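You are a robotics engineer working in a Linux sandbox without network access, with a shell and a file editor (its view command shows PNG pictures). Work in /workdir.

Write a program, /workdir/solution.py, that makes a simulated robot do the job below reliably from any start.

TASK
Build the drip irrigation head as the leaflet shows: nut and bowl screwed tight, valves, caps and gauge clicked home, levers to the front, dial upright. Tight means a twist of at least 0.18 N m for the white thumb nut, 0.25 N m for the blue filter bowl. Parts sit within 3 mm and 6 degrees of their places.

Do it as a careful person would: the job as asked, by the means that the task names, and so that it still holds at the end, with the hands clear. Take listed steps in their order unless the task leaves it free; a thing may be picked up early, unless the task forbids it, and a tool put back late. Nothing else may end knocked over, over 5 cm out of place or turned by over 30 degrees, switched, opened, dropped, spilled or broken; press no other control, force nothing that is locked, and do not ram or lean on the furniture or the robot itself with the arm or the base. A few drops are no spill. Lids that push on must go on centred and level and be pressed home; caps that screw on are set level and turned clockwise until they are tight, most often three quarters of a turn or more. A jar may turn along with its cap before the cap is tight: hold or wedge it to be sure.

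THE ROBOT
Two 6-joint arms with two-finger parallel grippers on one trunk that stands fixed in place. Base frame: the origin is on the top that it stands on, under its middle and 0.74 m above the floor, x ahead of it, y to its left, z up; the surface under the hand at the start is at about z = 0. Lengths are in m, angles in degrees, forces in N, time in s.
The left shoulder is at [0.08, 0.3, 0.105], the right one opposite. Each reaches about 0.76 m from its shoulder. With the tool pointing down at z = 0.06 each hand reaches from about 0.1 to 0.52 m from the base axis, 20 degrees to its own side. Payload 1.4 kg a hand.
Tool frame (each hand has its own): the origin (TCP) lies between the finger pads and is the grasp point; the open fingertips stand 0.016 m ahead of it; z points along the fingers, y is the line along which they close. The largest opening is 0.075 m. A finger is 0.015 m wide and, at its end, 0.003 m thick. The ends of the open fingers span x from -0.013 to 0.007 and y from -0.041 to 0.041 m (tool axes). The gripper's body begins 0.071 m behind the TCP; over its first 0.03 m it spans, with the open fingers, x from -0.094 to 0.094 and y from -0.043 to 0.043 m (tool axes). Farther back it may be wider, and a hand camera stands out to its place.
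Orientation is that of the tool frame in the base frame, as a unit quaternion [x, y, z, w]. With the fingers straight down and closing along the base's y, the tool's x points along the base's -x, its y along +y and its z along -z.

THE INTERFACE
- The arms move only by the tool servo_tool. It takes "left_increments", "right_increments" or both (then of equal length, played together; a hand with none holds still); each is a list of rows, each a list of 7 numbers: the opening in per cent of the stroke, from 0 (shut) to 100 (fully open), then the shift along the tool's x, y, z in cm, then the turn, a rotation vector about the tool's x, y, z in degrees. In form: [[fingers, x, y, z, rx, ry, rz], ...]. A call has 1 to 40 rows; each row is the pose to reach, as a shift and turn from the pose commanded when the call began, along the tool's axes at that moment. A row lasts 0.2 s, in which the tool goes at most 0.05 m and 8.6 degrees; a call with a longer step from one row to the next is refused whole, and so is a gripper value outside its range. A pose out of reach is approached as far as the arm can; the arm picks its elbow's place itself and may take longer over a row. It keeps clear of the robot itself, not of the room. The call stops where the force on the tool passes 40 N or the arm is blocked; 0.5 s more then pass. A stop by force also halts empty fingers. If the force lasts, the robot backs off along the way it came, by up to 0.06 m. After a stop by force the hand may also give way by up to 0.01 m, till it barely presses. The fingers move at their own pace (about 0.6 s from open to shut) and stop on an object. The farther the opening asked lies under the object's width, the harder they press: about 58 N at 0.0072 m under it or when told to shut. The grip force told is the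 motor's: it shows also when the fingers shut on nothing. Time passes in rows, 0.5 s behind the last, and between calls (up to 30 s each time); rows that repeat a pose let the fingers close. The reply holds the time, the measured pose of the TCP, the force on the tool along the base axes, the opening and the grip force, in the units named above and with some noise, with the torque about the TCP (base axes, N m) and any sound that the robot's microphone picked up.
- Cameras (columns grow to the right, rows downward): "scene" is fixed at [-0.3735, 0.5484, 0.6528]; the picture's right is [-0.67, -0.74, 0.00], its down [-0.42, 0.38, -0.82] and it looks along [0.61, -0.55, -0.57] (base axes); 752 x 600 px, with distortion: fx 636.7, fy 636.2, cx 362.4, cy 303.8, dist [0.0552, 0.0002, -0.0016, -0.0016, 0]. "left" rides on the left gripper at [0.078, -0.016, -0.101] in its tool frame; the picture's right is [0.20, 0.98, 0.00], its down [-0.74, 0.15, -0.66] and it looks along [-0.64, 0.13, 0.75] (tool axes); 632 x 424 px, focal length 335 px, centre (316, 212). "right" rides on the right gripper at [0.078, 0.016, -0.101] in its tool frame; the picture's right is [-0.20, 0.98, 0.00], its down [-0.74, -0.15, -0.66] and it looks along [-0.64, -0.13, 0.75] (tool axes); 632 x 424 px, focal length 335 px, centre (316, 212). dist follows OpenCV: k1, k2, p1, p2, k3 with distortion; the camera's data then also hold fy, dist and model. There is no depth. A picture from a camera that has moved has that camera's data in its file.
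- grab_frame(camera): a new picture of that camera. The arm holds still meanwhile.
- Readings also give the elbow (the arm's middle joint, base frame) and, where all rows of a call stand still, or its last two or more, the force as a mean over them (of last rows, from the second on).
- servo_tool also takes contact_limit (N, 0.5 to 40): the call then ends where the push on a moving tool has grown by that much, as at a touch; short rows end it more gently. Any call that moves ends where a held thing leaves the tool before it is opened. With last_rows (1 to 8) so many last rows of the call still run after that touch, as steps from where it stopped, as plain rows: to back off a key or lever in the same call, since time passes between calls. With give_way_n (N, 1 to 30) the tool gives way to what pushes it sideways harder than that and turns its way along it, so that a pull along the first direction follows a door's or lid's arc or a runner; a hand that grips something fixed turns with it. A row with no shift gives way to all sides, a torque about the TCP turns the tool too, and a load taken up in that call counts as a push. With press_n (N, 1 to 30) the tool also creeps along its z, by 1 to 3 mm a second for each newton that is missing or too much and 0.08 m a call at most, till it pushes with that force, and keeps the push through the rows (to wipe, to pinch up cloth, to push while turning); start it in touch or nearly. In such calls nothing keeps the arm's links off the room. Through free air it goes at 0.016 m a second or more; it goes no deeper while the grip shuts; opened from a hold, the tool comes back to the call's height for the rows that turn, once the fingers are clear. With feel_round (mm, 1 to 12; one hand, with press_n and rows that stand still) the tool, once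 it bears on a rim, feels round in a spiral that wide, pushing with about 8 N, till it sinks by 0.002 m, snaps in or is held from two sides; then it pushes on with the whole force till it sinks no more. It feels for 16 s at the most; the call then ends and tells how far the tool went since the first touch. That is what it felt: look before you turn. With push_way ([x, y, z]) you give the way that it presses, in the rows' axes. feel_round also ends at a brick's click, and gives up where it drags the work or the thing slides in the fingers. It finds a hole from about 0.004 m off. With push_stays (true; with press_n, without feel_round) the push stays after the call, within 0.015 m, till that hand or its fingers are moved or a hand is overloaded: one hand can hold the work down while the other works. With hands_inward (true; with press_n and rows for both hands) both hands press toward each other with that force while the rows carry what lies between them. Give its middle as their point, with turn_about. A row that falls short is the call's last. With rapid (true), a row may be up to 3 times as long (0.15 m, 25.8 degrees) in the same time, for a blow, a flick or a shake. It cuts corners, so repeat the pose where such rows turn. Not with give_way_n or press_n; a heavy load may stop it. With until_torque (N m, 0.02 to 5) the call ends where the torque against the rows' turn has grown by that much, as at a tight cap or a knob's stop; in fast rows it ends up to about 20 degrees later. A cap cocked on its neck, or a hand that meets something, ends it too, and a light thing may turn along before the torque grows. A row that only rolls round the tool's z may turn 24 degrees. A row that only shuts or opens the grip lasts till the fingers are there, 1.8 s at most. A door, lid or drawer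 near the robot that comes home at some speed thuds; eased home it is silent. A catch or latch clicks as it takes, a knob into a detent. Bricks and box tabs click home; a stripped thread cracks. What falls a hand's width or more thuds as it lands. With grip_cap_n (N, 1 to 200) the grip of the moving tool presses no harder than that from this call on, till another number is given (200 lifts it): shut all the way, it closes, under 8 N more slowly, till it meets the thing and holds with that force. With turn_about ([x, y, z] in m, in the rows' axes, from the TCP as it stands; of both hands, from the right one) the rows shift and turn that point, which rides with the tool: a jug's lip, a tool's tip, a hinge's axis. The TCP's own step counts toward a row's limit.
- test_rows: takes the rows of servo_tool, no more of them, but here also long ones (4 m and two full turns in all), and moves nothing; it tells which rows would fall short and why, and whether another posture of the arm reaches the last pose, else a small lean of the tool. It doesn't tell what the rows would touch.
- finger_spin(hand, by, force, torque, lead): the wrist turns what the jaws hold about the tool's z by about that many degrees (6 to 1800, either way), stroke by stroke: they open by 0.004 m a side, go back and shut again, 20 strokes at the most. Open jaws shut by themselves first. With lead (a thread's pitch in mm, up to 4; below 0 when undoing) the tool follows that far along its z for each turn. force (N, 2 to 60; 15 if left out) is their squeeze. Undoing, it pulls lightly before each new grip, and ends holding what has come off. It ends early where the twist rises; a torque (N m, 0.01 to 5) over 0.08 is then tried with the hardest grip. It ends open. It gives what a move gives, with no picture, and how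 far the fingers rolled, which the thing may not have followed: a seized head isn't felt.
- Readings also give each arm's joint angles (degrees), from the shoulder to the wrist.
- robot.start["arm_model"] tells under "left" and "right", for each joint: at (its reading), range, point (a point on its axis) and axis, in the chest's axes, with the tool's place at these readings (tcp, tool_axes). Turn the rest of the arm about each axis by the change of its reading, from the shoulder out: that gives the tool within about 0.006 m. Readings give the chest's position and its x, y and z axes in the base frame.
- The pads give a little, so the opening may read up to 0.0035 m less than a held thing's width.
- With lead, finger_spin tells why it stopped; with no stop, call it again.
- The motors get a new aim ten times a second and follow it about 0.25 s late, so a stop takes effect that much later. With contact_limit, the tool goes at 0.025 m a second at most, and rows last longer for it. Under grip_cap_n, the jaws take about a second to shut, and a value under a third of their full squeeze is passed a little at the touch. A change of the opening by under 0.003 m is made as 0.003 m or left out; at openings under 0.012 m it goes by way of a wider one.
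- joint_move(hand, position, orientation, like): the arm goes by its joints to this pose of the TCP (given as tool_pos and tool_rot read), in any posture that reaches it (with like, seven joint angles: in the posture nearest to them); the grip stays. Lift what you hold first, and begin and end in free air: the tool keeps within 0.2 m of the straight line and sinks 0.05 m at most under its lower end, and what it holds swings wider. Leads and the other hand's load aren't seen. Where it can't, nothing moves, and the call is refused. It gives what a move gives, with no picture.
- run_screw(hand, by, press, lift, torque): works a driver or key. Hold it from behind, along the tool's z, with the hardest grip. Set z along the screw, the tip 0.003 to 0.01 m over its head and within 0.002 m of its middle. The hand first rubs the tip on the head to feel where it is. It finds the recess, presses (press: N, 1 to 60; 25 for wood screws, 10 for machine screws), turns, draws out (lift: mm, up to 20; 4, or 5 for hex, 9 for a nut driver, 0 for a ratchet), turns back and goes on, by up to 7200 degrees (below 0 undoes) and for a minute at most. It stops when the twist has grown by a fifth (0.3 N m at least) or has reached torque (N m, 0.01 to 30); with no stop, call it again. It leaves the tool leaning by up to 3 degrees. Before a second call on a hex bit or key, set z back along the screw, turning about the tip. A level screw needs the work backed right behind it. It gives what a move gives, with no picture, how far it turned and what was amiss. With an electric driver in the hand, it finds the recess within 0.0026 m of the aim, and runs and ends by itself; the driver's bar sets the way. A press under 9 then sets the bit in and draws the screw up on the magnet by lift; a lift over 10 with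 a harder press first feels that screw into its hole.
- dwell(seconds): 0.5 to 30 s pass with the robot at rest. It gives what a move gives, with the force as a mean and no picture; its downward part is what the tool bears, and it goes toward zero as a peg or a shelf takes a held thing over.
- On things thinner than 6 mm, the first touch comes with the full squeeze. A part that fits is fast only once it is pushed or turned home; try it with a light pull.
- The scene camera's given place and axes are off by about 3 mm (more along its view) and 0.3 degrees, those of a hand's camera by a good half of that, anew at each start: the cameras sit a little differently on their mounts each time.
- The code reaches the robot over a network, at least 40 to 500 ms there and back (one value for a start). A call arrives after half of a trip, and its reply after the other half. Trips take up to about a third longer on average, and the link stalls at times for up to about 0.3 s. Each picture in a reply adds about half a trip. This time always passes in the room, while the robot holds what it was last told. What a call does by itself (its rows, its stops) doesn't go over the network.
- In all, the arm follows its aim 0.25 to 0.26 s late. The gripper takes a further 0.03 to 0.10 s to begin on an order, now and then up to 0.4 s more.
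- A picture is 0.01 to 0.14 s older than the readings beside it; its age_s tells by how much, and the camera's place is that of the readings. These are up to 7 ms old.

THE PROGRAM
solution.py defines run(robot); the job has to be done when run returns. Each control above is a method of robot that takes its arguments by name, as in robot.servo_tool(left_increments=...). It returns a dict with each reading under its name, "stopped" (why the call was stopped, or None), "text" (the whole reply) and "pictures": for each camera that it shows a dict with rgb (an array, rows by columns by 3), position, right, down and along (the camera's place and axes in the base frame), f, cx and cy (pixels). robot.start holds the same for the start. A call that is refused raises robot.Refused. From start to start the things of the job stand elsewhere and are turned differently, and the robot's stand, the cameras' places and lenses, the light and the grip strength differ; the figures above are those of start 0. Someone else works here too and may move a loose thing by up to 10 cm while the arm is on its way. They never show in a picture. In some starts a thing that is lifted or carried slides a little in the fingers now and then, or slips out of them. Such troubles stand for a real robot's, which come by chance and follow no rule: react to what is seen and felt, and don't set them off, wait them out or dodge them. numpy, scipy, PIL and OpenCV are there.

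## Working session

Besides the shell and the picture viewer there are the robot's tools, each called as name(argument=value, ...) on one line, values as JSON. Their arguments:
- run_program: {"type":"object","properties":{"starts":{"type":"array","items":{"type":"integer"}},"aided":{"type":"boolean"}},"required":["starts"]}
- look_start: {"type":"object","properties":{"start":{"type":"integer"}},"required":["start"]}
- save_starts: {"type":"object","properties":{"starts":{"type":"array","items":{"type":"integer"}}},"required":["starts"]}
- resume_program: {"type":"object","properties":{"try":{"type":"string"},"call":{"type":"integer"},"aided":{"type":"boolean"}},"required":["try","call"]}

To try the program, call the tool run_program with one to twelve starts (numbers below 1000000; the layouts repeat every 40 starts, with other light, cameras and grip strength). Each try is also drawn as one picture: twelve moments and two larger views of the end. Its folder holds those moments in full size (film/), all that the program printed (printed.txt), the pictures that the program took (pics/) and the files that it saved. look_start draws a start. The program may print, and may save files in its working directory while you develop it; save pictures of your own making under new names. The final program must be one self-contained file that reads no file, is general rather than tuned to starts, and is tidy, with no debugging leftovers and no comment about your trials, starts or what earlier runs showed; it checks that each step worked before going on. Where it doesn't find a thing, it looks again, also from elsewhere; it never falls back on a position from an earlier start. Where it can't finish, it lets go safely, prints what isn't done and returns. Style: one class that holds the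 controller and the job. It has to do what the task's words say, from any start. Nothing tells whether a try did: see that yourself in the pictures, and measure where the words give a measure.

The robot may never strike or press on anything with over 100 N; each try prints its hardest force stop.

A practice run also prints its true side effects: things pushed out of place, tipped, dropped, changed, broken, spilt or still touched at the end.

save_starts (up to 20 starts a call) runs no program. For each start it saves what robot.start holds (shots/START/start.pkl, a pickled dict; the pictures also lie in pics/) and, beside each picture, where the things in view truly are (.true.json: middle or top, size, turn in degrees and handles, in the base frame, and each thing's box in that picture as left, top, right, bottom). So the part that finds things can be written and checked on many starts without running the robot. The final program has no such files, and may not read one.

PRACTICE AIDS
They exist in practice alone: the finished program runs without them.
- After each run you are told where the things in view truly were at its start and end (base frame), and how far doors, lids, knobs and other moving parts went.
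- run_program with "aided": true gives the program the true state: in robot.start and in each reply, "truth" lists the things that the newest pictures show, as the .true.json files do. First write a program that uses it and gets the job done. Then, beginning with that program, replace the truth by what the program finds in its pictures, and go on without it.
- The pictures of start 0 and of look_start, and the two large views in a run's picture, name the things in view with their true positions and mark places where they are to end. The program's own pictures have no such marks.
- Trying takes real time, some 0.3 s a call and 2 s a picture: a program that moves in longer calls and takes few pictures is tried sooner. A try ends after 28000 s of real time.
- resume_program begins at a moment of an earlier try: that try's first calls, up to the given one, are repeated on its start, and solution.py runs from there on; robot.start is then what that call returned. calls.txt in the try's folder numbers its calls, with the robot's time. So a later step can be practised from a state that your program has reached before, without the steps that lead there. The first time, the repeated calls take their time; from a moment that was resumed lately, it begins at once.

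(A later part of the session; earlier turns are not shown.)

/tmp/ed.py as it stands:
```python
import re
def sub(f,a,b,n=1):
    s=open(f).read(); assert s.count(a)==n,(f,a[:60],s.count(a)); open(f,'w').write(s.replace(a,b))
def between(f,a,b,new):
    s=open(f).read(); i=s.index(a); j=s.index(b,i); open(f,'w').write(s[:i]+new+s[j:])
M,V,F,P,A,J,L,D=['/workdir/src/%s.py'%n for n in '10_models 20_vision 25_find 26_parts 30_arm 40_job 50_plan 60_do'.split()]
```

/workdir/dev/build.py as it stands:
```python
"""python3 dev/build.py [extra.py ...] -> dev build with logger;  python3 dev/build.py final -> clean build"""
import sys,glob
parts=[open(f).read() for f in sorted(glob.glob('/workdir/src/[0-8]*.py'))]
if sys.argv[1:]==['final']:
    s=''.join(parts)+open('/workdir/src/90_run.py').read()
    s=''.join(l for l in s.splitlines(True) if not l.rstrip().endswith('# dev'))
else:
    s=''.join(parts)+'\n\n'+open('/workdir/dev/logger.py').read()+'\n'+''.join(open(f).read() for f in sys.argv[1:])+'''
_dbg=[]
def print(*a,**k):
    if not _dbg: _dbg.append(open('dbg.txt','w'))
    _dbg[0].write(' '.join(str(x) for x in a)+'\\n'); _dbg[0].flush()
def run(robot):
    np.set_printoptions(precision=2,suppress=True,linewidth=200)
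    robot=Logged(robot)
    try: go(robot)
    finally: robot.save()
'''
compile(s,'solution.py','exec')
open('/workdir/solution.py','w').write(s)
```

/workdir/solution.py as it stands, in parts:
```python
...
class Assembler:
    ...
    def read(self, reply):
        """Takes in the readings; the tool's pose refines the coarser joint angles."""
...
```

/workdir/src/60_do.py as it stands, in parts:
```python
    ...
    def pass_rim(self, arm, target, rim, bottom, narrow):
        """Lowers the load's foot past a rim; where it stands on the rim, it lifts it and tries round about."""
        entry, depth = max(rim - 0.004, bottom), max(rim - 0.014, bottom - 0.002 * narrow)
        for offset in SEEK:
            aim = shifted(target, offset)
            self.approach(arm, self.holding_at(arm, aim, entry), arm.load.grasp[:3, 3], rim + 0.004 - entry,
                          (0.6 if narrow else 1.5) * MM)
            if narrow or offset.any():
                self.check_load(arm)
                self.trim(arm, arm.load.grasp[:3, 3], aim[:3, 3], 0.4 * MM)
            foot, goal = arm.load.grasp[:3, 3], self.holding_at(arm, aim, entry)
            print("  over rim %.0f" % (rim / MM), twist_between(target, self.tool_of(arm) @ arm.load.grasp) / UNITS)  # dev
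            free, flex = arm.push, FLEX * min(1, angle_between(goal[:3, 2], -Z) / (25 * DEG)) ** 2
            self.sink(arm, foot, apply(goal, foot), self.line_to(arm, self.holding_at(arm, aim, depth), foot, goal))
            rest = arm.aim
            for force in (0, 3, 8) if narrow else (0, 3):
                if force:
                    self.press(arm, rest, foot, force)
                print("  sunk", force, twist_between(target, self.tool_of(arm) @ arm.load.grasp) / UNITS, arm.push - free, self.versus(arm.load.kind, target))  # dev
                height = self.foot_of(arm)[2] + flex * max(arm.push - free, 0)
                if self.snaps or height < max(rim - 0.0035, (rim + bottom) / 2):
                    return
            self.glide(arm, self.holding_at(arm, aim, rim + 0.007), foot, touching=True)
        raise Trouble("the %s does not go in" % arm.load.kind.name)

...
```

```bash
cd /workdir && grep -n "make_place(" src/*.py | cut -c1-190
```

```text
src/30_arm.py:239:def make_place(kind, p, rims=(), final=False, pushed=False, drop=0.0):
src/50_plan.py:12:                return make_place(kind, self.bench @ pose([0, y * MM, loose * MM]), np.array(rims) * MM, final,
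src/50_plan.py:50:            return [] if lying else [make_place(kind, self.bench @ pose(RING_STAND + 0.002 * Z), drop=drop)]
src/50_plan.py:53:            return [make_place(kind, pose(spot, about(2, yaw)) @ rest, drop=drop) for rest in rests.values()
src/50_plan.py:59:            return [make_place(kind, pose(hole), [0.022], drop=drop) for hole in stands[room > 0.012]]
src/50_plan.py:61:        return [make_place(kind, pose(spot), drop=drop) for spot in (*self.free_spots(part), *stands)]
src/50_plan.py:130:        here = make_place(kind, part.pose, seat.loose.rims if self.on_seat(part, seat) else ())
src/50_plan.py:166:            places.append(make_place(part.kind, part.pose, drop=drop))
src/60_do.py:287:        spot = make_place(RING, pose(seat.pose[:3, 3] * [1, 1, 0] + radius * heading(high) + depth * Z))
src/60_do.py:317:        place = make_place(part.kind, seat.loose.pose)
```

```bash
cd /workdir && sed -n 55,60p src/50_plan.py && sed -i 's|if self.snaps or height < max(rim - 0.0035, (rim + bottom) / 2):|if self.snaps or height < max(rim - 0.0035, bottom + 0.002):|' src/60_do.py && python3 dev/build.py final && python3 dev/names.py | grep -v "unused local"; awk 'length>120' solution.py; grep -n "bottom + 0.002" solution.py; grep -nE "# dev|dbg|truth|open\(|start_no|versus" solution.py; wc solution.py; python3 -c "import ast;ast.parse(open('solution.py').read())"; cp -r src src_bak_052; cp solution.py v/final_052.py
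```

```text
                    for yaw in SPINS[::2 if rest[2, 2] > -0.9 else len(SPINS)]]
        stands = apply(self.bench, RACK_HOLES if kind.racked else RACK_TOPS)
        room = distance_to(self.loose_solids(but=part), stands + 0.01 * Z)
        if kind.racked:
            return [make_place(kind, pose(hole), [0.022], drop=drop) for hole in stands[room > 0.012]]
        stands = stands[room > kind.width / 2 + 0.004] if kind is not BOWL else []
2181:                if self.snaps or height < max(rim - 0.0035, bottom + 0.002):
961:# How far the truth may lie from the readings: the joints' zeros, sag, play and scale, then the places of
1249:        """The change of frame from the plain model to the truth, with what the last picture has added."""
  2469  16646 134230 solution.py
```

run_program(starts=[368,369,370,371,372,373,374,375,376,377,378,379])

```text
start 368: the program ran to its end; ended at 1458 s after 634 calls; force stops 0; side effects: none; picture: runs/052_start368/film.png
truly, at the start (base frame, m): red sealing ring middle [0.25, 0.22, 0.015], turned -90.0 degrees; orange filter pack middle [0.466, -0.183, 0.007], turned 168.0 degrees; orange filter pack middle [0.497, 0.245, 0.007], turned 120.0 degrees; orange filter pack middle [0.165, 0.12, 0.007], turned -152.0 degrees; white thumb nut middle [0.354, 0.262, 0.008], turned -68.0 degrees; blue filter bowl middle [0.389, 0.159, 0.056], turned -86.0 degrees; pressure gauge middle [0.4, -0.115, 0.03], turned -90.0 degrees; red valve middle [0.392, -0.325, 0.042], turned -90.0 degrees; black outlet head middle [0.27, -0.331, 0.016], turned -53.0 degrees; blue valve middle [0.392, -0.195, 0.042], turned -90.0 degrees; black outlet head middle [0.167, -0.43, 0.016], turned -59.0 degrees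; yellow valve middle [0.392, -0.39, 0.042], turned -90.0 degrees; black outlet head middle [0.324, -0.331, 0.013], turned 12.0 degrees; green valve middle [0.392, -0.26, 0.042], turned -90.0 degrees; black outlet head middle [0.258, -0.44, 0.016], turned -74.0 degrees; leaflet middle [0.645, -0.143, 0.133], turned -87.0 degrees
truly, at the end (base frame, m): blue filter bowl middle [0.27, 0.065, 0.111], turned -92.0 degrees; small white cap middle [0.27, 0.065, 0.164], turned 123.0 degrees; pressure gauge middle [0.27, -0.02, 0.066], turned -90.0 degrees; red valve middle [0.262, -0.09, 0.078], turned -89.0 degrees; black outlet head middle [0.27, -0.09, 0.116], turned -91.0 degrees; blue valve middle [0.262, -0.142, 0.078], turned -90.0 degrees; black outlet head middle [0.27, -0.142, 0.116], turned -1.0 degrees; yellow valve middle [0.262, -0.194, 0.078], turned -90.0 degrees; black outlet head middle [0.271, -0.246, 0.117], turned -92.0 degrees; green valve middle [0.263, -0.246, 0.078], turned -90.0 degrees; black outlet head middle [0.27, -0.195, 0.117], turned -90.0 degrees
The head is built.

start 369: the program ran to its end; ended at 1441 s after 589 calls; force stops 0; side effects: none; picture: runs/052_start369/film.png
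truly, at the start (base frame, m): red sealing ring middle [0.25, 0.12, 0.015], turned -90.0 degrees; orange filter pack middle [0.354, 0.228, 0.007], turned -15.0 degrees; orange filter pack middle [0.183, -0.096, 0.007], turned 2.0 degrees; orange filter pack middle [0.261, 0.277, 0.007], turned -44.0 degrees; orange filter pack middle [0.51, 0.162, 0.007], turned -63.0 degrees; white thumb nut middle [0.352, 0.129, 0.008], turned 157.0 degrees; blue filter bowl middle [0.459, 0.024, 0.056], turned -71.0 degrees; small white cap middle [0.364, -0.014, 0.009], turned 111.0 degrees; pressure gauge middle [0.4, -0.215, 0.03], turned -90.0 degrees; red valve middle [0.392, -0.425, 0.042], turned -90.0 degrees; black outlet head middle [0.126, -0.442, 0.013], turned 31.0 degrees; blue valve middle [0.392, -0.295, 0.042], turned -90.0 degrees; black outlet head middle [0.205, -0.469, 0.016], turned -66.0 degrees; yellow valve middle [0.392, -0.49, 0.042], turned -90.0 degrees; black outlet head middle [0.188, -0.361, 0.016], turned -83.0 degrees; green valve middle [0.392, -0.36, 0.042], turned -90.0 degrees
truly, at the end (base frame, m): red sealing ring middle [0.27, -0.035, 0.053], turned -114.0 degrees; orange filter pack middle [0.27, -0.035, 0.107], turned -16.0 degrees; orange filter pack middle [0.27, -0.036, 0.079], turned 0.0 degrees; orange filter pack middle [0.27, -0.035, 0.093], turned -75.0 degrees; orange filter pack middle [0.27, -0.035, 0.121], turned -66.0 degrees; white thumb nut middle [0.27, -0.035, 0.135], turned 138.0 degrees; blue filter bowl middle [0.27, -0.035, 0.111], turned -76.0 degrees; small white cap middle [0.27, -0.035, 0.164], turned 172.0 degrees; pressure gauge middle [0.27, -0.12, 0.066], turned -91.0 degrees; red valve middle [0.262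, -0.19, 0.078], turned -89.0 degrees; black outlet head middle [0.27, -0.346, 0.116], turned -90.0 degrees; blue valve middle [0.262, -0.242, 0.078], turned -90.0 degrees; black outlet head middle [0.27, -0.19, 0.116], turned -89.0 degrees; yellow valve middle [0.262, -0.294, 0.078], turned -89.0 degrees; black outlet head middle [0.27, -0.242, 0.116], turned 2.0 degrees; green valve middle [0.262, -0.346, 0.078], turned -90.0 degrees
Trouble: the pack is not where it was seen.
The head is built.

start 370: the program ran to its end; ended at 1434 s after 680 calls; force stops 0; side effects: none; picture: runs/052_start370/film.png
truly, at the start (base frame, m): red sealing ring middle [0.25, 0.12, 0.015], turned -90.0 degrees; orange filter pack middle [0.434, -0.035, 0.007], turned 10.0 degrees; orange filter pack middle [0.124, 0.1, 0.007], turned 125.0 degrees; orange filter pack middle [0.502, -0.005, 0.007], turned -30.0 degrees; orange filter pack middle [0.241, 0.3, 0.007], turned 175.0 degrees; white thumb nut middle [0.242, 0.223, 0.008], turned -20.0 degrees; blue filter bowl middle [0.476, 0.143, 0.029], turned 149.0 degrees; small white cap middle [0.356, -0.068, 0.009], turned -15.0 degrees; pressure gauge middle [0.385, -0.1, 0.022], turned -140.0 degrees; red valve middle [0.392, -0.425, 0.042], turned -90.0 degrees; black outlet head middle [0.24, -0.43, 0.016], turned -108.0 degrees; blue valve middle [0.392, -0.295, 0.042], turned -90.0 degrees; black outlet head middle [0.154, -0.422, 0.013], turned 37.0 degrees; yellow valve middle [0.392, -0.49, 0.042], turned -90.0 degrees; black outlet head middle [0.187, -0.337, 0.016], turned -106.0 degrees; green valve middle [0.392, -0.36, 0.042], turned -90.0 degrees
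truly, at the end (base frame, m): red sealing ring middle [0.27, -0.036, 0.053], turned -28.0 degrees; blue filter bowl middle [0.27, -0.035, 0.111], turned 55.0 degrees; small white cap middle [0.27, -0.035, 0.164], turned -16.0 degrees; pressure gauge middle [0.27, -0.12, 0.066], turned -89.0 degrees; red valve middle [0.262, -0.19, 0.078], turned -90.0 degrees; black outlet head middle [0.27, -0.191, 0.117], turned -91.0 degrees; blue valve middle [0.262, -0.242, 0.078], turned -90.0 degrees; black outlet head middle [0.27, -0.294, 0.117], turned 180.0 degrees; yellow valve middle [0.262, -0.294, 0.078], turned -89.0 degrees; black outlet head middle [0.27, -0.242, 0.116], turned -93.0 degrees; green valve middle [0.262, -0.346, 0.078], turned -89.0 degrees; drip manifold middle [0.27, -0.17, 0.07], turned -90.0 degrees; leaflet middle [0.591, -0.346, 0.133], turned -84.0 degrees
The head is built.

start 371: the program ran to its end; ended at 1622 s after 722 calls; force stops 0; side effects: none; picture: runs/052_start371/film.png
truly, at the start (base frame, m): red sealing ring middle [0.25, 0.27, 0.015], turned -90.0 degrees; orange filter pack middle [0.479, 0.066, 0.007], turned -84.0 degrees; orange filter pack middle [0.388, 0.281, 0.007], turned -166.0 degrees; orange filter pack middle [0.433, 0.399, 0.007], turned 167.0 degrees; white thumb nut middle [0.397, 0.198, 0.008], turned 161.0 degrees; blue filter bowl middle [0.47, 0.23, 0.056], turned -102.0 degrees; pressure gauge middle [0.4, -0.065, 0.03], turned -90.0 degrees; red valve middle [0.392, -0.275, 0.042], turned -90.0 degrees; black outlet head middle [0.162, -0.234, 0.016], turned -75.0 degrees; blue valve middle [0.392, -0.145, 0.042], turned -90.0 degrees; black outlet head middle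 [0.176, -0.385, 0.013], turned 115.0 degrees; yellow valve middle [0.392, -0.34, 0.042], turned -90.0 degrees; black outlet head middle [0.186, -0.286, 0.016], turned -75.0 degrees; green valve middle [0.392, -0.21, 0.042], turned -90.0 degrees; black outlet head middle [0.304, -0.288, 0.013], turned -170.0 degrees; leaflet middle [0.656, -0.12, 0.133], turned -96.0 degrees
truly, at the end (base frame, m): blue filter bowl middle [0.27, 0.115, 0.111], turned -24.0 degrees; small white cap middle [0.27, 0.115, 0.164], turned 122.0 degrees; pressure gauge middle [0.27, 0.03, 0.066], turned -90.0 degrees; red valve middle [0.262, -0.04, 0.078], turned -89.0 degrees; black outlet head middle [0.27, -0.092, 0.116], turned -91.0 degrees; blue valve middle [0.262, -0.092, 0.078], turned -89.0 degrees; black outlet head middle [0.27, -0.144, 0.116], turned 179.0 degrees; yellow valve middle [0.262, -0.144, 0.078], turned -89.0 degrees; black outlet head middle [0.27, -0.04, 0.116], turned -1.0 degrees; green valve middle [0.262, -0.196, 0.078], turned -89.0 degrees; black outlet head middle [0.269, -0.197, 0.117], turned -89.0 degrees
Trouble: the pack is not where it was seen.
Trouble: the pack is not where it was seen.
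Trouble: the bowl is not where it was seen.
The head is built.

start 372: the program ran to its end; ended at 1521 s after 646 calls; force stops 0; side effects: none; picture: runs/052_start372/film.png
truly, at the start (base frame, m): red sealing ring middle [0.25, 0.42, 0.015], turned -90.0 degrees; orange filter pack middle [0.178, 0.114, 0.007], turned -100.0 degrees; orange filter pack middle [0.47, 0.217, 0.007], turned 150.0 degrees; orange filter pack middle [0.165, 0.245, 0.007], turned 21.0 degrees; orange filter pack middle [0.168, 0.371, 0.007], turned 110.0 degrees; white thumb nut middle [0.283, 0.515, 0.008], turned 35.0 degrees; blue filter bowl middle [0.366, 0.445, 0.056], turned -51.0 degrees; small white cap middle [0.368, 0.211, 0.009], turned 106.0 degrees; pressure gauge middle [0.4, 0.085, 0.03], turned -90.0 degrees; red valve middle [0.392, -0.125, 0.042], turned -90.0 degrees; black outlet head middle [0.156, -0.137, 0.013], turned -46.0 degrees; blue valve middle [0.392, 0.005, 0.042], turned -90.0 degrees; black outlet head middle [0.166, -0.216, 0.016], turned -103.0 degrees; yellow valve middle [0.392, -0.19, 0.042], turned -90.0 degrees; black outlet head middle [0.25, -0.18, 0.016], turned -114.0 degrees; green valve middle [0.392, -0.06, 0.042], turned -90.0 degrees
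truly, at the end (base frame, m): red sealing ring middle [0.271, 0.265, 0.053], turned -105.0 degrees; blue filter bowl middle [0.27, 0.265, 0.111], turned -56.0 degrees; small white cap middle [0.27, 0.265, 0.164], turned 167.0 degrees; pressure gauge middle [0.27, 0.18, 0.066], turned -90.0 degrees; red valve middle [0.262, 0.11, 0.078], turned -91.0 degrees; black outlet head middle [0.27, -0.046, 0.116], turned 180.0 degrees; blue valve middle [0.262, 0.058, 0.078], turned -89.0 degrees; black outlet head middle [0.27, 0.058, 0.116], turned 178.0 degrees; yellow valve middle [0.262, 0.006, 0.078], turned -89.0 degrees; black outlet head middle [0.27, 0.11, 0.117], turned -91.0 degrees; green valve middle [0.262, -0.046, 0.078], turned -89.0 degrees; black outlet head middle [0.27, 0.006, 0.116], turned -178.0 degrees; drip manifold middle [0.27, 0.13, 0.07], turned -90.0 degrees
The head is built.

start 373: the program ran to its end; ended at 1412 s after 560 calls; force stops 0; side effects: none; picture: runs/052_start373/film.png
truly, at the start (base frame, m): red sealing ring middle [0.2, 0.47, 0.015], turned -90.0 degrees; orange filter pack middle [0.435, 0.453, 0.007], turned 19.0 degrees; orange filter pack middle [0.055, 0.438, 0.007], turned 135.0 degrees; orange filter pack middle [0.493, 0.305, 0.007], turned -81.0 degrees; orange filter pack middle [0.344, 0.599, 0.007], turned 124.0 degrees; white thumb nut middle [0.282, 0.474, 0.008], turned -85.0 degrees; blue filter bowl middle [0.347, 0.366, 0.056], turned -105.0 degrees; small white cap middle [0.323, 0.218, 0.009], turned 136.0 degrees; pressure gauge middle [0.35, 0.135, 0.03], turned -90.0 degrees; red valve middle [0.342, -0.075, 0.042], turned -90.0 degrees; black outlet head middle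 [0.142, -0.082, 0.016], turned -82.0 degrees; blue valve middle [0.342, 0.055, 0.042], turned -90.0 degrees; black outlet head middle [0.064, -0.063, 0.016], turned -126.0 degrees; yellow valve middle [0.342, -0.14, 0.042], turned -90.0 degrees; black outlet head middle [0.128, 0.008, 0.016], turned -80.0 degrees; green valve middle [0.342, -0.01, 0.042], turned -90.0 degrees
truly, at the end (base frame, m): red sealing ring middle [0.221, 0.315, 0.053], turned -70.0 degrees; blue filter bowl middle [0.22, 0.315, 0.111], turned -79.0 degrees; small white cap middle [0.22, 0.315, 0.164], turned 137.0 degrees; pressure gauge middle [0.22, 0.23, 0.066], turned -90.0 degrees; red valve middle [0.212, 0.16, 0.078], turned -91.0 degrees; black outlet head middle [0.22, 0.108, 0.116], turned -92.0 degrees; blue valve middle [0.212, 0.108, 0.078], turned -91.0 degrees; black outlet head middle [0.22, 0.056, 0.116], turned -90.0 degrees; yellow valve middle [0.212, 0.056, 0.078], turned -89.0 degrees; black outlet head middle [0.22, 0.16, 0.116], turned -91.0 degrees; green valve middle [0.213, 0.004, 0.078], turned -89.0 degrees; black outlet head middle [0.221, 0.004, 0.116], turned 88.0 degrees; drip manifold middle [0.22, 0.18, 0.07], turned -90.0 degrees
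The head is built.

start 374: the program ran to its end; ended at 1330 s after 632 calls; force stops 0; side effects: none; picture: runs/052_start374/film.png
truly, at the start (base frame, m): red sealing ring middle [0.25, 0.02, 0.015], turned -90.0 degrees; orange filter pack middle [0.548, 0.045, 0.007], turned -171.0 degrees; orange filter pack middle [0.518, 0.121, 0.007], turned -38.0 degrees; orange filter pack middle [0.412, -0.12, 0.007], turned 8.0 degrees; orange filter pack middle [0.47, -0.307, 0.007], turned -108.0 degrees; white thumb nut middle [0.402, 0.099, 0.008], turned 59.0 degrees; blue filter bowl middle [0.41, 0.003, 0.056], turned -106.0 degrees; small white cap middle [0.356, -0.177, 0.009], turned -90.0 degrees; pressure gauge middle [0.4, -0.315, 0.03], turned -90.0 degrees; red valve middle [0.392, -0.525, 0.042], turned -90.0 degrees; black outlet head middle [0.134, -0.509, 0.016], turned -70.0 degrees; blue valve middle [0.392, -0.395, 0.042], turned -90.0 degrees; black outlet head middle [0.14, -0.592, 0.013], turned -132.0 degrees; yellow valve middle [0.392, -0.59, 0.042], turned -90.0 degrees; black outlet head middle [0.342, -0.553, 0.016], turned -95.0 degrees; green valve middle [0.392, -0.46, 0.042], turned -90.0 degrees
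truly, at the end (base frame, m): red sealing ring middle [0.27, -0.135, 0.053], turned -143.0 degrees; orange filter pack middle [0.269, -0.135, 0.121], turned -172.0 degrees; orange filter pack middle [0.27, -0.135, 0.107], turned -67.0 degrees; orange filter pack middle [0.27, -0.135, 0.079], turned 8.0 degrees; orange filter pack middle [0.269, -0.135, 0.093], turned -107.0 degrees; white thumb nut middle [0.27, -0.135, 0.135], turned 56.0 degrees; blue filter bowl middle [0.27, -0.135, 0.111], turned -113.0 degrees; small white cap middle [0.27, -0.135, 0.164], turned 0.0 degrees; pressure gauge middle [0.27, -0.22, 0.066], turned -90.0 degrees; red valve middle [0.262, -0.29, 0.078], turned -89.0 degrees; black outlet head middle [0.27, -0.29, 0.116], turned -87.0 degrees; blue valve middle [0.262, -0.342, 0.078], turned -90.0 degrees; black outlet head middle [0.269, -0.446, 0.116], turned -179.0 degrees; yellow valve middle [0.262, -0.394, 0.078], turned -89.0 degrees; black outlet head middle [0.27, -0.342, 0.116], turned -92.0 degrees; green valve middle [0.262, -0.446, 0.078], turned -90.0 degrees
Trouble: the head is not where it was seen.
The head is built.

start 375: the program ran to its end; ended at 1543 s after 688 calls; force stops 0; side effects: none; picture: runs/052_start375/film.png
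truly, at the start (base frame, m): orange filter pack middle [0.489, 0.688, 0.007], turned -79.0 degrees; orange filter pack middle [0.162, 0.281, 0.007], turned 175.0 degrees; orange filter pack middle [0.388, 0.349, 0.007], turned -31.0 degrees; blue filter bowl middle [0.416, 0.541, 0.029], turned -175.0 degrees; small white cap middle [0.345, 0.284, 0.009], turned -96.0 degrees; pressure gauge middle [0.441, 0.216, 0.017], turned 113.0 degrees; red valve middle [0.392, -0.025, 0.042], turned -90.0 degrees; black outlet head middle [0.134, -0.017, 0.013], turned 25.0 degrees; blue valve middle [0.392, 0.105, 0.042], turned -90.0 degrees; black outlet head middle [0.179, -0.108, 0.016], turned -83.0 degrees; yellow valve middle [0.392, -0.09, 0.042], turned -90.0 degrees; black outlet head middle [0.198, -0.028, 0.016], turned -95.0 degrees; green valve middle [0.392, 0.04, 0.042], turned -90.0 degrees; black outlet head middle [0.289, -0.13, 0.013], turned -123.0 degrees; drip manifold middle [0.27, 0.23, 0.07], turned -90.0 degrees; leaflet middle [0.639, 0.061, 0.133], turned -93.0 degrees
truly, at the end (base frame, m): red sealing ring middle [0.271, 0.365, 0.053], turned 180.0 degrees; blue filter bowl middle [0.27, 0.365, 0.111], turned -126.0 degrees; small white cap middle [0.27, 0.365, 0.164], turned 9.0 degrees; pressure gauge middle [0.27, 0.28, 0.066], turned -89.0 degrees; red valve middle [0.263, 0.21, 0.078], turned -90.0 degrees; black outlet head middle [0.27, 0.055, 0.116], turned 95.0 degrees; blue valve middle [0.262, 0.158, 0.078], turned -90.0 degrees; black outlet head middle [0.27, 0.158, 0.116], turned -85.0 degrees; yellow valve middle [0.262, 0.107, 0.078], turned -91.0 degrees; black outlet head middle [0.27, 0.21, 0.116], turned -87.0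 degrees; green valve middle [0.262, 0.055, 0.078], turned -91.0 degrees; black outlet head middle [0.27, 0.107, 0.117], turned 0.0 degrees; drip manifold middle [0.27, 0.23, 0.07], turned -90.0 degrees
The head is built.

start 376: the program ran to its end; ended at 1485 s after 638 calls; force stops 1, the hardest at 40 N; side effects: none; picture: runs/052_start376/film.png
truly, at the start (base frame, m): red sealing ring middle [0.25, 0.52, 0.015], turned -90.0 degrees; orange filter pack middle [0.126, 0.142, 0.007], turned -65.0 degrees; orange filter pack middle [0.222, 0.7, 0.007], turned 64.0 degrees; orange filter pack middle [0.432, 0.501, 0.007], turned 30.0 degrees; orange filter pack middle [0.399, 0.672, 0.007], turned -116.0 degrees; white thumb nut middle [0.309, 0.607, 0.008], turned -58.0 degrees; blue filter bowl middle [0.346, 0.511, 0.056], turned -113.0 degrees; small white cap middle [0.387, 0.295, 0.009], turned 62.0 degrees; pressure gauge middle [0.4, 0.185, 0.03], turned -90.0 degrees; red valve middle [0.392, -0.025, 0.042], turned -90.0 degrees; black outlet head middle [0.119, -0.053, 0.013], turned 159.0 degrees; blue valve middle [0.392, 0.105, 0.042], turned -90.0 degrees; black outlet head middle [0.238, -0.097, 0.013], turned 173.0 degrees; yellow valve middle [0.392, -0.09, 0.042], turned -90.0 degrees; black outlet head middle [0.296, -0.042, 0.013], turned 40.0 degrees; green valve middle [0.392, 0.04, 0.042], turned -90.0 degrees
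truly, at the end (base frame, m): red sealing ring middle [0.27, 0.366, 0.053], turned -83.0 degrees; blue filter bowl middle [0.27, 0.365, 0.111], turned -117.0 degrees; small white cap middle [0.27, 0.365, 0.164], turned 47.0 degrees; pressure gauge middle [0.27, 0.28, 0.066], turned -90.0 degrees; red valve middle [0.263, 0.211, 0.078], turned -91.0 degrees; black outlet head middle [0.27, 0.055, 0.116], turned -90.0 degrees; blue valve middle [0.263, 0.158, 0.078], turned -90.0 degrees; black outlet head middle [0.27, 0.107, 0.116], turned -89.0 degrees; yellow valve middle [0.263, 0.107, 0.078], turned -91.0 degrees; black outlet head middle [0.27, 0.158, 0.116], turned 90.0 degrees; green valve middle [0.263, 0.054, 0.078], turned -91.0 degrees; black outlet head middle [0.27, 0.21, 0.116], turned -89.0 degrees; drip manifold middle [0.27, 0.23, 0.07], turned -90.0 degrees
The head is built.

start 377: the program ran to its end; ended at 1602 s after 691 calls; force stops 0; side effects: none; picture: runs/052_start377/film.png
truly, at the start (base frame, m): red sealing ring middle [0.25, 0.32, 0.015], turned -90.0 degrees; orange filter pack middle [0.121, 0.212, 0.007], turned 105.0 degrees; orange filter pack middle [0.337, 0.469, 0.007], turned 73.0 degrees; orange filter pack middle [0.177, 0.032, 0.007], turned 71.0 degrees; orange filter pack middle [0.226, 0.461, 0.007], turned 119.0 degrees; white thumb nut middle [0.382, 0.353, 0.008], turned 56.0 degrees; blue filter bowl middle [0.465, 0.207, 0.029], turned -60.0 degrees; small white cap middle [0.428, 0.099, 0.009], turned -115.0 degrees; pressure gauge middle [0.454, 0.037, 0.022], turned 158.0 degrees; red valve middle [0.392, -0.225, 0.042], turned -90.0 degrees; black outlet head middle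 [0.252, -0.22, 0.016], turned -90.0 degrees; blue valve middle [0.392, -0.095, 0.042], turned -90.0 degrees; black outlet head middle [0.295, -0.369, 0.013], turned -117.0 degrees; yellow valve middle [0.392, -0.29, 0.042], turned -90.0 degrees; black outlet head middle [0.229, -0.281, 0.016], turned -111.0 degrees; green valve middle [0.392, -0.16, 0.042], turned -90.0 degrees
truly, at the end (base frame, m): red sealing ring middle [0.271, 0.164, 0.053], turned -109.0 degrees; blue filter bowl middle [0.27, 0.165, 0.111], turned 99.0 degrees; small white cap middle [0.27, 0.165, 0.164], turned -99.0 degrees; pressure gauge middle [0.27, 0.08, 0.066], turned -90.0 degrees; red valve middle [0.262, 0.01, 0.078], turned -89.0 degrees; black outlet head middle [0.27, -0.042, 0.116], turned 0.0 degrees; blue valve middle [0.262, -0.042, 0.078], turned -89.0 degrees; black outlet head middle [0.27, -0.147, 0.116], turned -95.0 degrees; yellow valve middle [0.262, -0.094, 0.078], turned -89.0 degrees; black outlet head middle [0.27, 0.01, 0.116], turned -179.0 degrees; green valve middle [0.262, -0.146, 0.078], turned -90.0 degrees; black outlet head middle [0.27, -0.094, 0.116], turned -88.0 degrees
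The head is built.

start 378: the program ran to its end; ended at 1546 s after 710 calls; force stops 0; side effects: none; picture: runs/052_start378/film.png
truly, at the start (base frame, m): orange filter pack middle [0.458, 0.072, 0.007], turned 174.0 degrees; orange filter pack middle [0.652, 0.432, 0.007], turned -41.0 degrees; orange filter pack middle [0.061, 0.466, 0.007], turned -57.0 degrees; orange filter pack middle [0.525, 0.431, 0.007], turned -109.0 degrees; white thumb nut middle [0.355, 0.51, 0.008], turned 61.0 degrees; blue filter bowl middle [0.443, 0.415, 0.029], turned -99.0 degrees; small white cap middle [0.357, 0.292, 0.009], turned 178.0 degrees; pressure gauge middle [0.425, 0.244, 0.017], turned 153.0 degrees; red valve middle [0.392, -0.025, 0.042], turned -90.0 degrees; black outlet head middle [0.126, -0.06, 0.016], turned -61.0 degrees; blue valve middle [0.392, 0.105, 0.042], turned -90.0 degrees; black outlet head middle [0.237, -0.072, 0.013], turned -71.0 degrees; yellow valve middle [0.392, -0.09, 0.042], turned -90.0 degrees; black outlet head middle [0.325, -0.027, 0.013], turned -176.0 degrees; green valve middle [0.392, 0.04, 0.042], turned -90.0 degrees; black outlet head middle [0.239, -0.15, 0.016], turned -64.0 degrees
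truly, at the end (base frame, m): red sealing ring middle [0.271, 0.365, 0.053], turned -65.0 degrees; blue filter bowl middle [0.27, 0.365, 0.111], turned 161.0 degrees; small white cap middle [0.27, 0.365, 0.164], turned 148.0 degrees; pressure gauge middle [0.27, 0.28, 0.066], turned -89.0 degrees; red valve middle [0.262, 0.21, 0.078], turned -89.0 degrees; black outlet head middle [0.27, 0.21, 0.116], turned -90.0 degrees; blue valve middle [0.262, 0.158, 0.078], turned -91.0 degrees; black outlet head middle [0.269, 0.106, 0.116], turned -4.0 degrees; yellow valve middle [0.262, 0.106, 0.078], turned -89.0 degrees; black outlet head middle [0.27, 0.055, 0.116], turned 88.0 degrees; green valve middle [0.262, 0.054, 0.078], turned -92.0 degrees; black outlet head middle [0.27, 0.158, 0.116], turned -87.0 degrees; drip manifold middle [0.27, 0.23, 0.07], turned -90.0 degrees
The head is built.

start 379: the program ran to its end; ended at 1314 s after 633 calls; force stops 1, the hardest at 40 N; side effects: none; picture: runs/052_start379/film.png
truly, at the start (base frame, m): red sealing ring middle [0.25, 0.52, 0.015], turned -90.0 degrees; orange filter pack middle [0.573, 0.539, 0.007], turned 173.0 degrees; orange filter pack middle [0.149, 0.403, 0.007], turned -118.0 degrees; orange filter pack middle [0.436, 0.336, 0.007], turned -159.0 degrees; white thumb nut middle [0.376, 0.571, 0.008], turned -64.0 degrees; blue filter bowl middle [0.426, 0.47, 0.056], turned -112.0 degrees; small white cap middle [0.359, 0.287, 0.009], turned 63.0 degrees; pressure gauge middle [0.374, 0.228, 0.017], turned 85.0 degrees; red valve middle [0.392, -0.025, 0.042], turned -90.0 degrees; black outlet head middle [0.099, 0.021, 0.016], turned -104.0 degrees; blue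 valve middle [0.392, 0.105, 0.042], turned -90.0 degrees; black outlet head middle [0.214, -0.094, 0.013], turned 17.0 degrees; yellow valve middle [0.337, -0.116, 0.01], turned -72.0 degrees; black outlet head middle [0.331, -0.045, 0.016], turned -122.0 degrees; green valve middle [0.392, 0.04, 0.042], turned -90.0 degrees; black outlet head middle [0.251, -0.036, 0.016], turned -101.0 degrees
truly, at the end (base frame, m): red sealing ring middle [0.27, 0.365, 0.053], turned -91.0 degrees; blue filter bowl middle [0.27, 0.365, 0.111], turned -118.0 degrees; small white cap middle [0.27, 0.365, 0.164], turned 48.0 degrees; pressure gauge middle [0.27, 0.28, 0.066], turned -90.0 degrees; red valve middle [0.262, 0.21, 0.078], turned -91.0 degrees; black outlet head middle [0.27, 0.21, 0.116], turned -89.0 degrees; blue valve middle [0.262, 0.158, 0.078], turned -90.0 degrees; black outlet head middle [0.27, 0.055, 0.116], turned 87.0 degrees; yellow valve middle [0.262, 0.106, 0.078], turned -92.0 degrees; black outlet head middle [0.27, 0.106, 0.116], turned -88.0 degrees; green valve middle [0.262, 0.054, 0.078], turned -92.0 degrees; black outlet head middle [0.27, 0.158, 0.116], turned -84.0 degrees; drip manifold middle [0.27, 0.23, 0.07], turned -90.0 degrees
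Trouble: the blue valve slid through the fingers.
The head is built.
```

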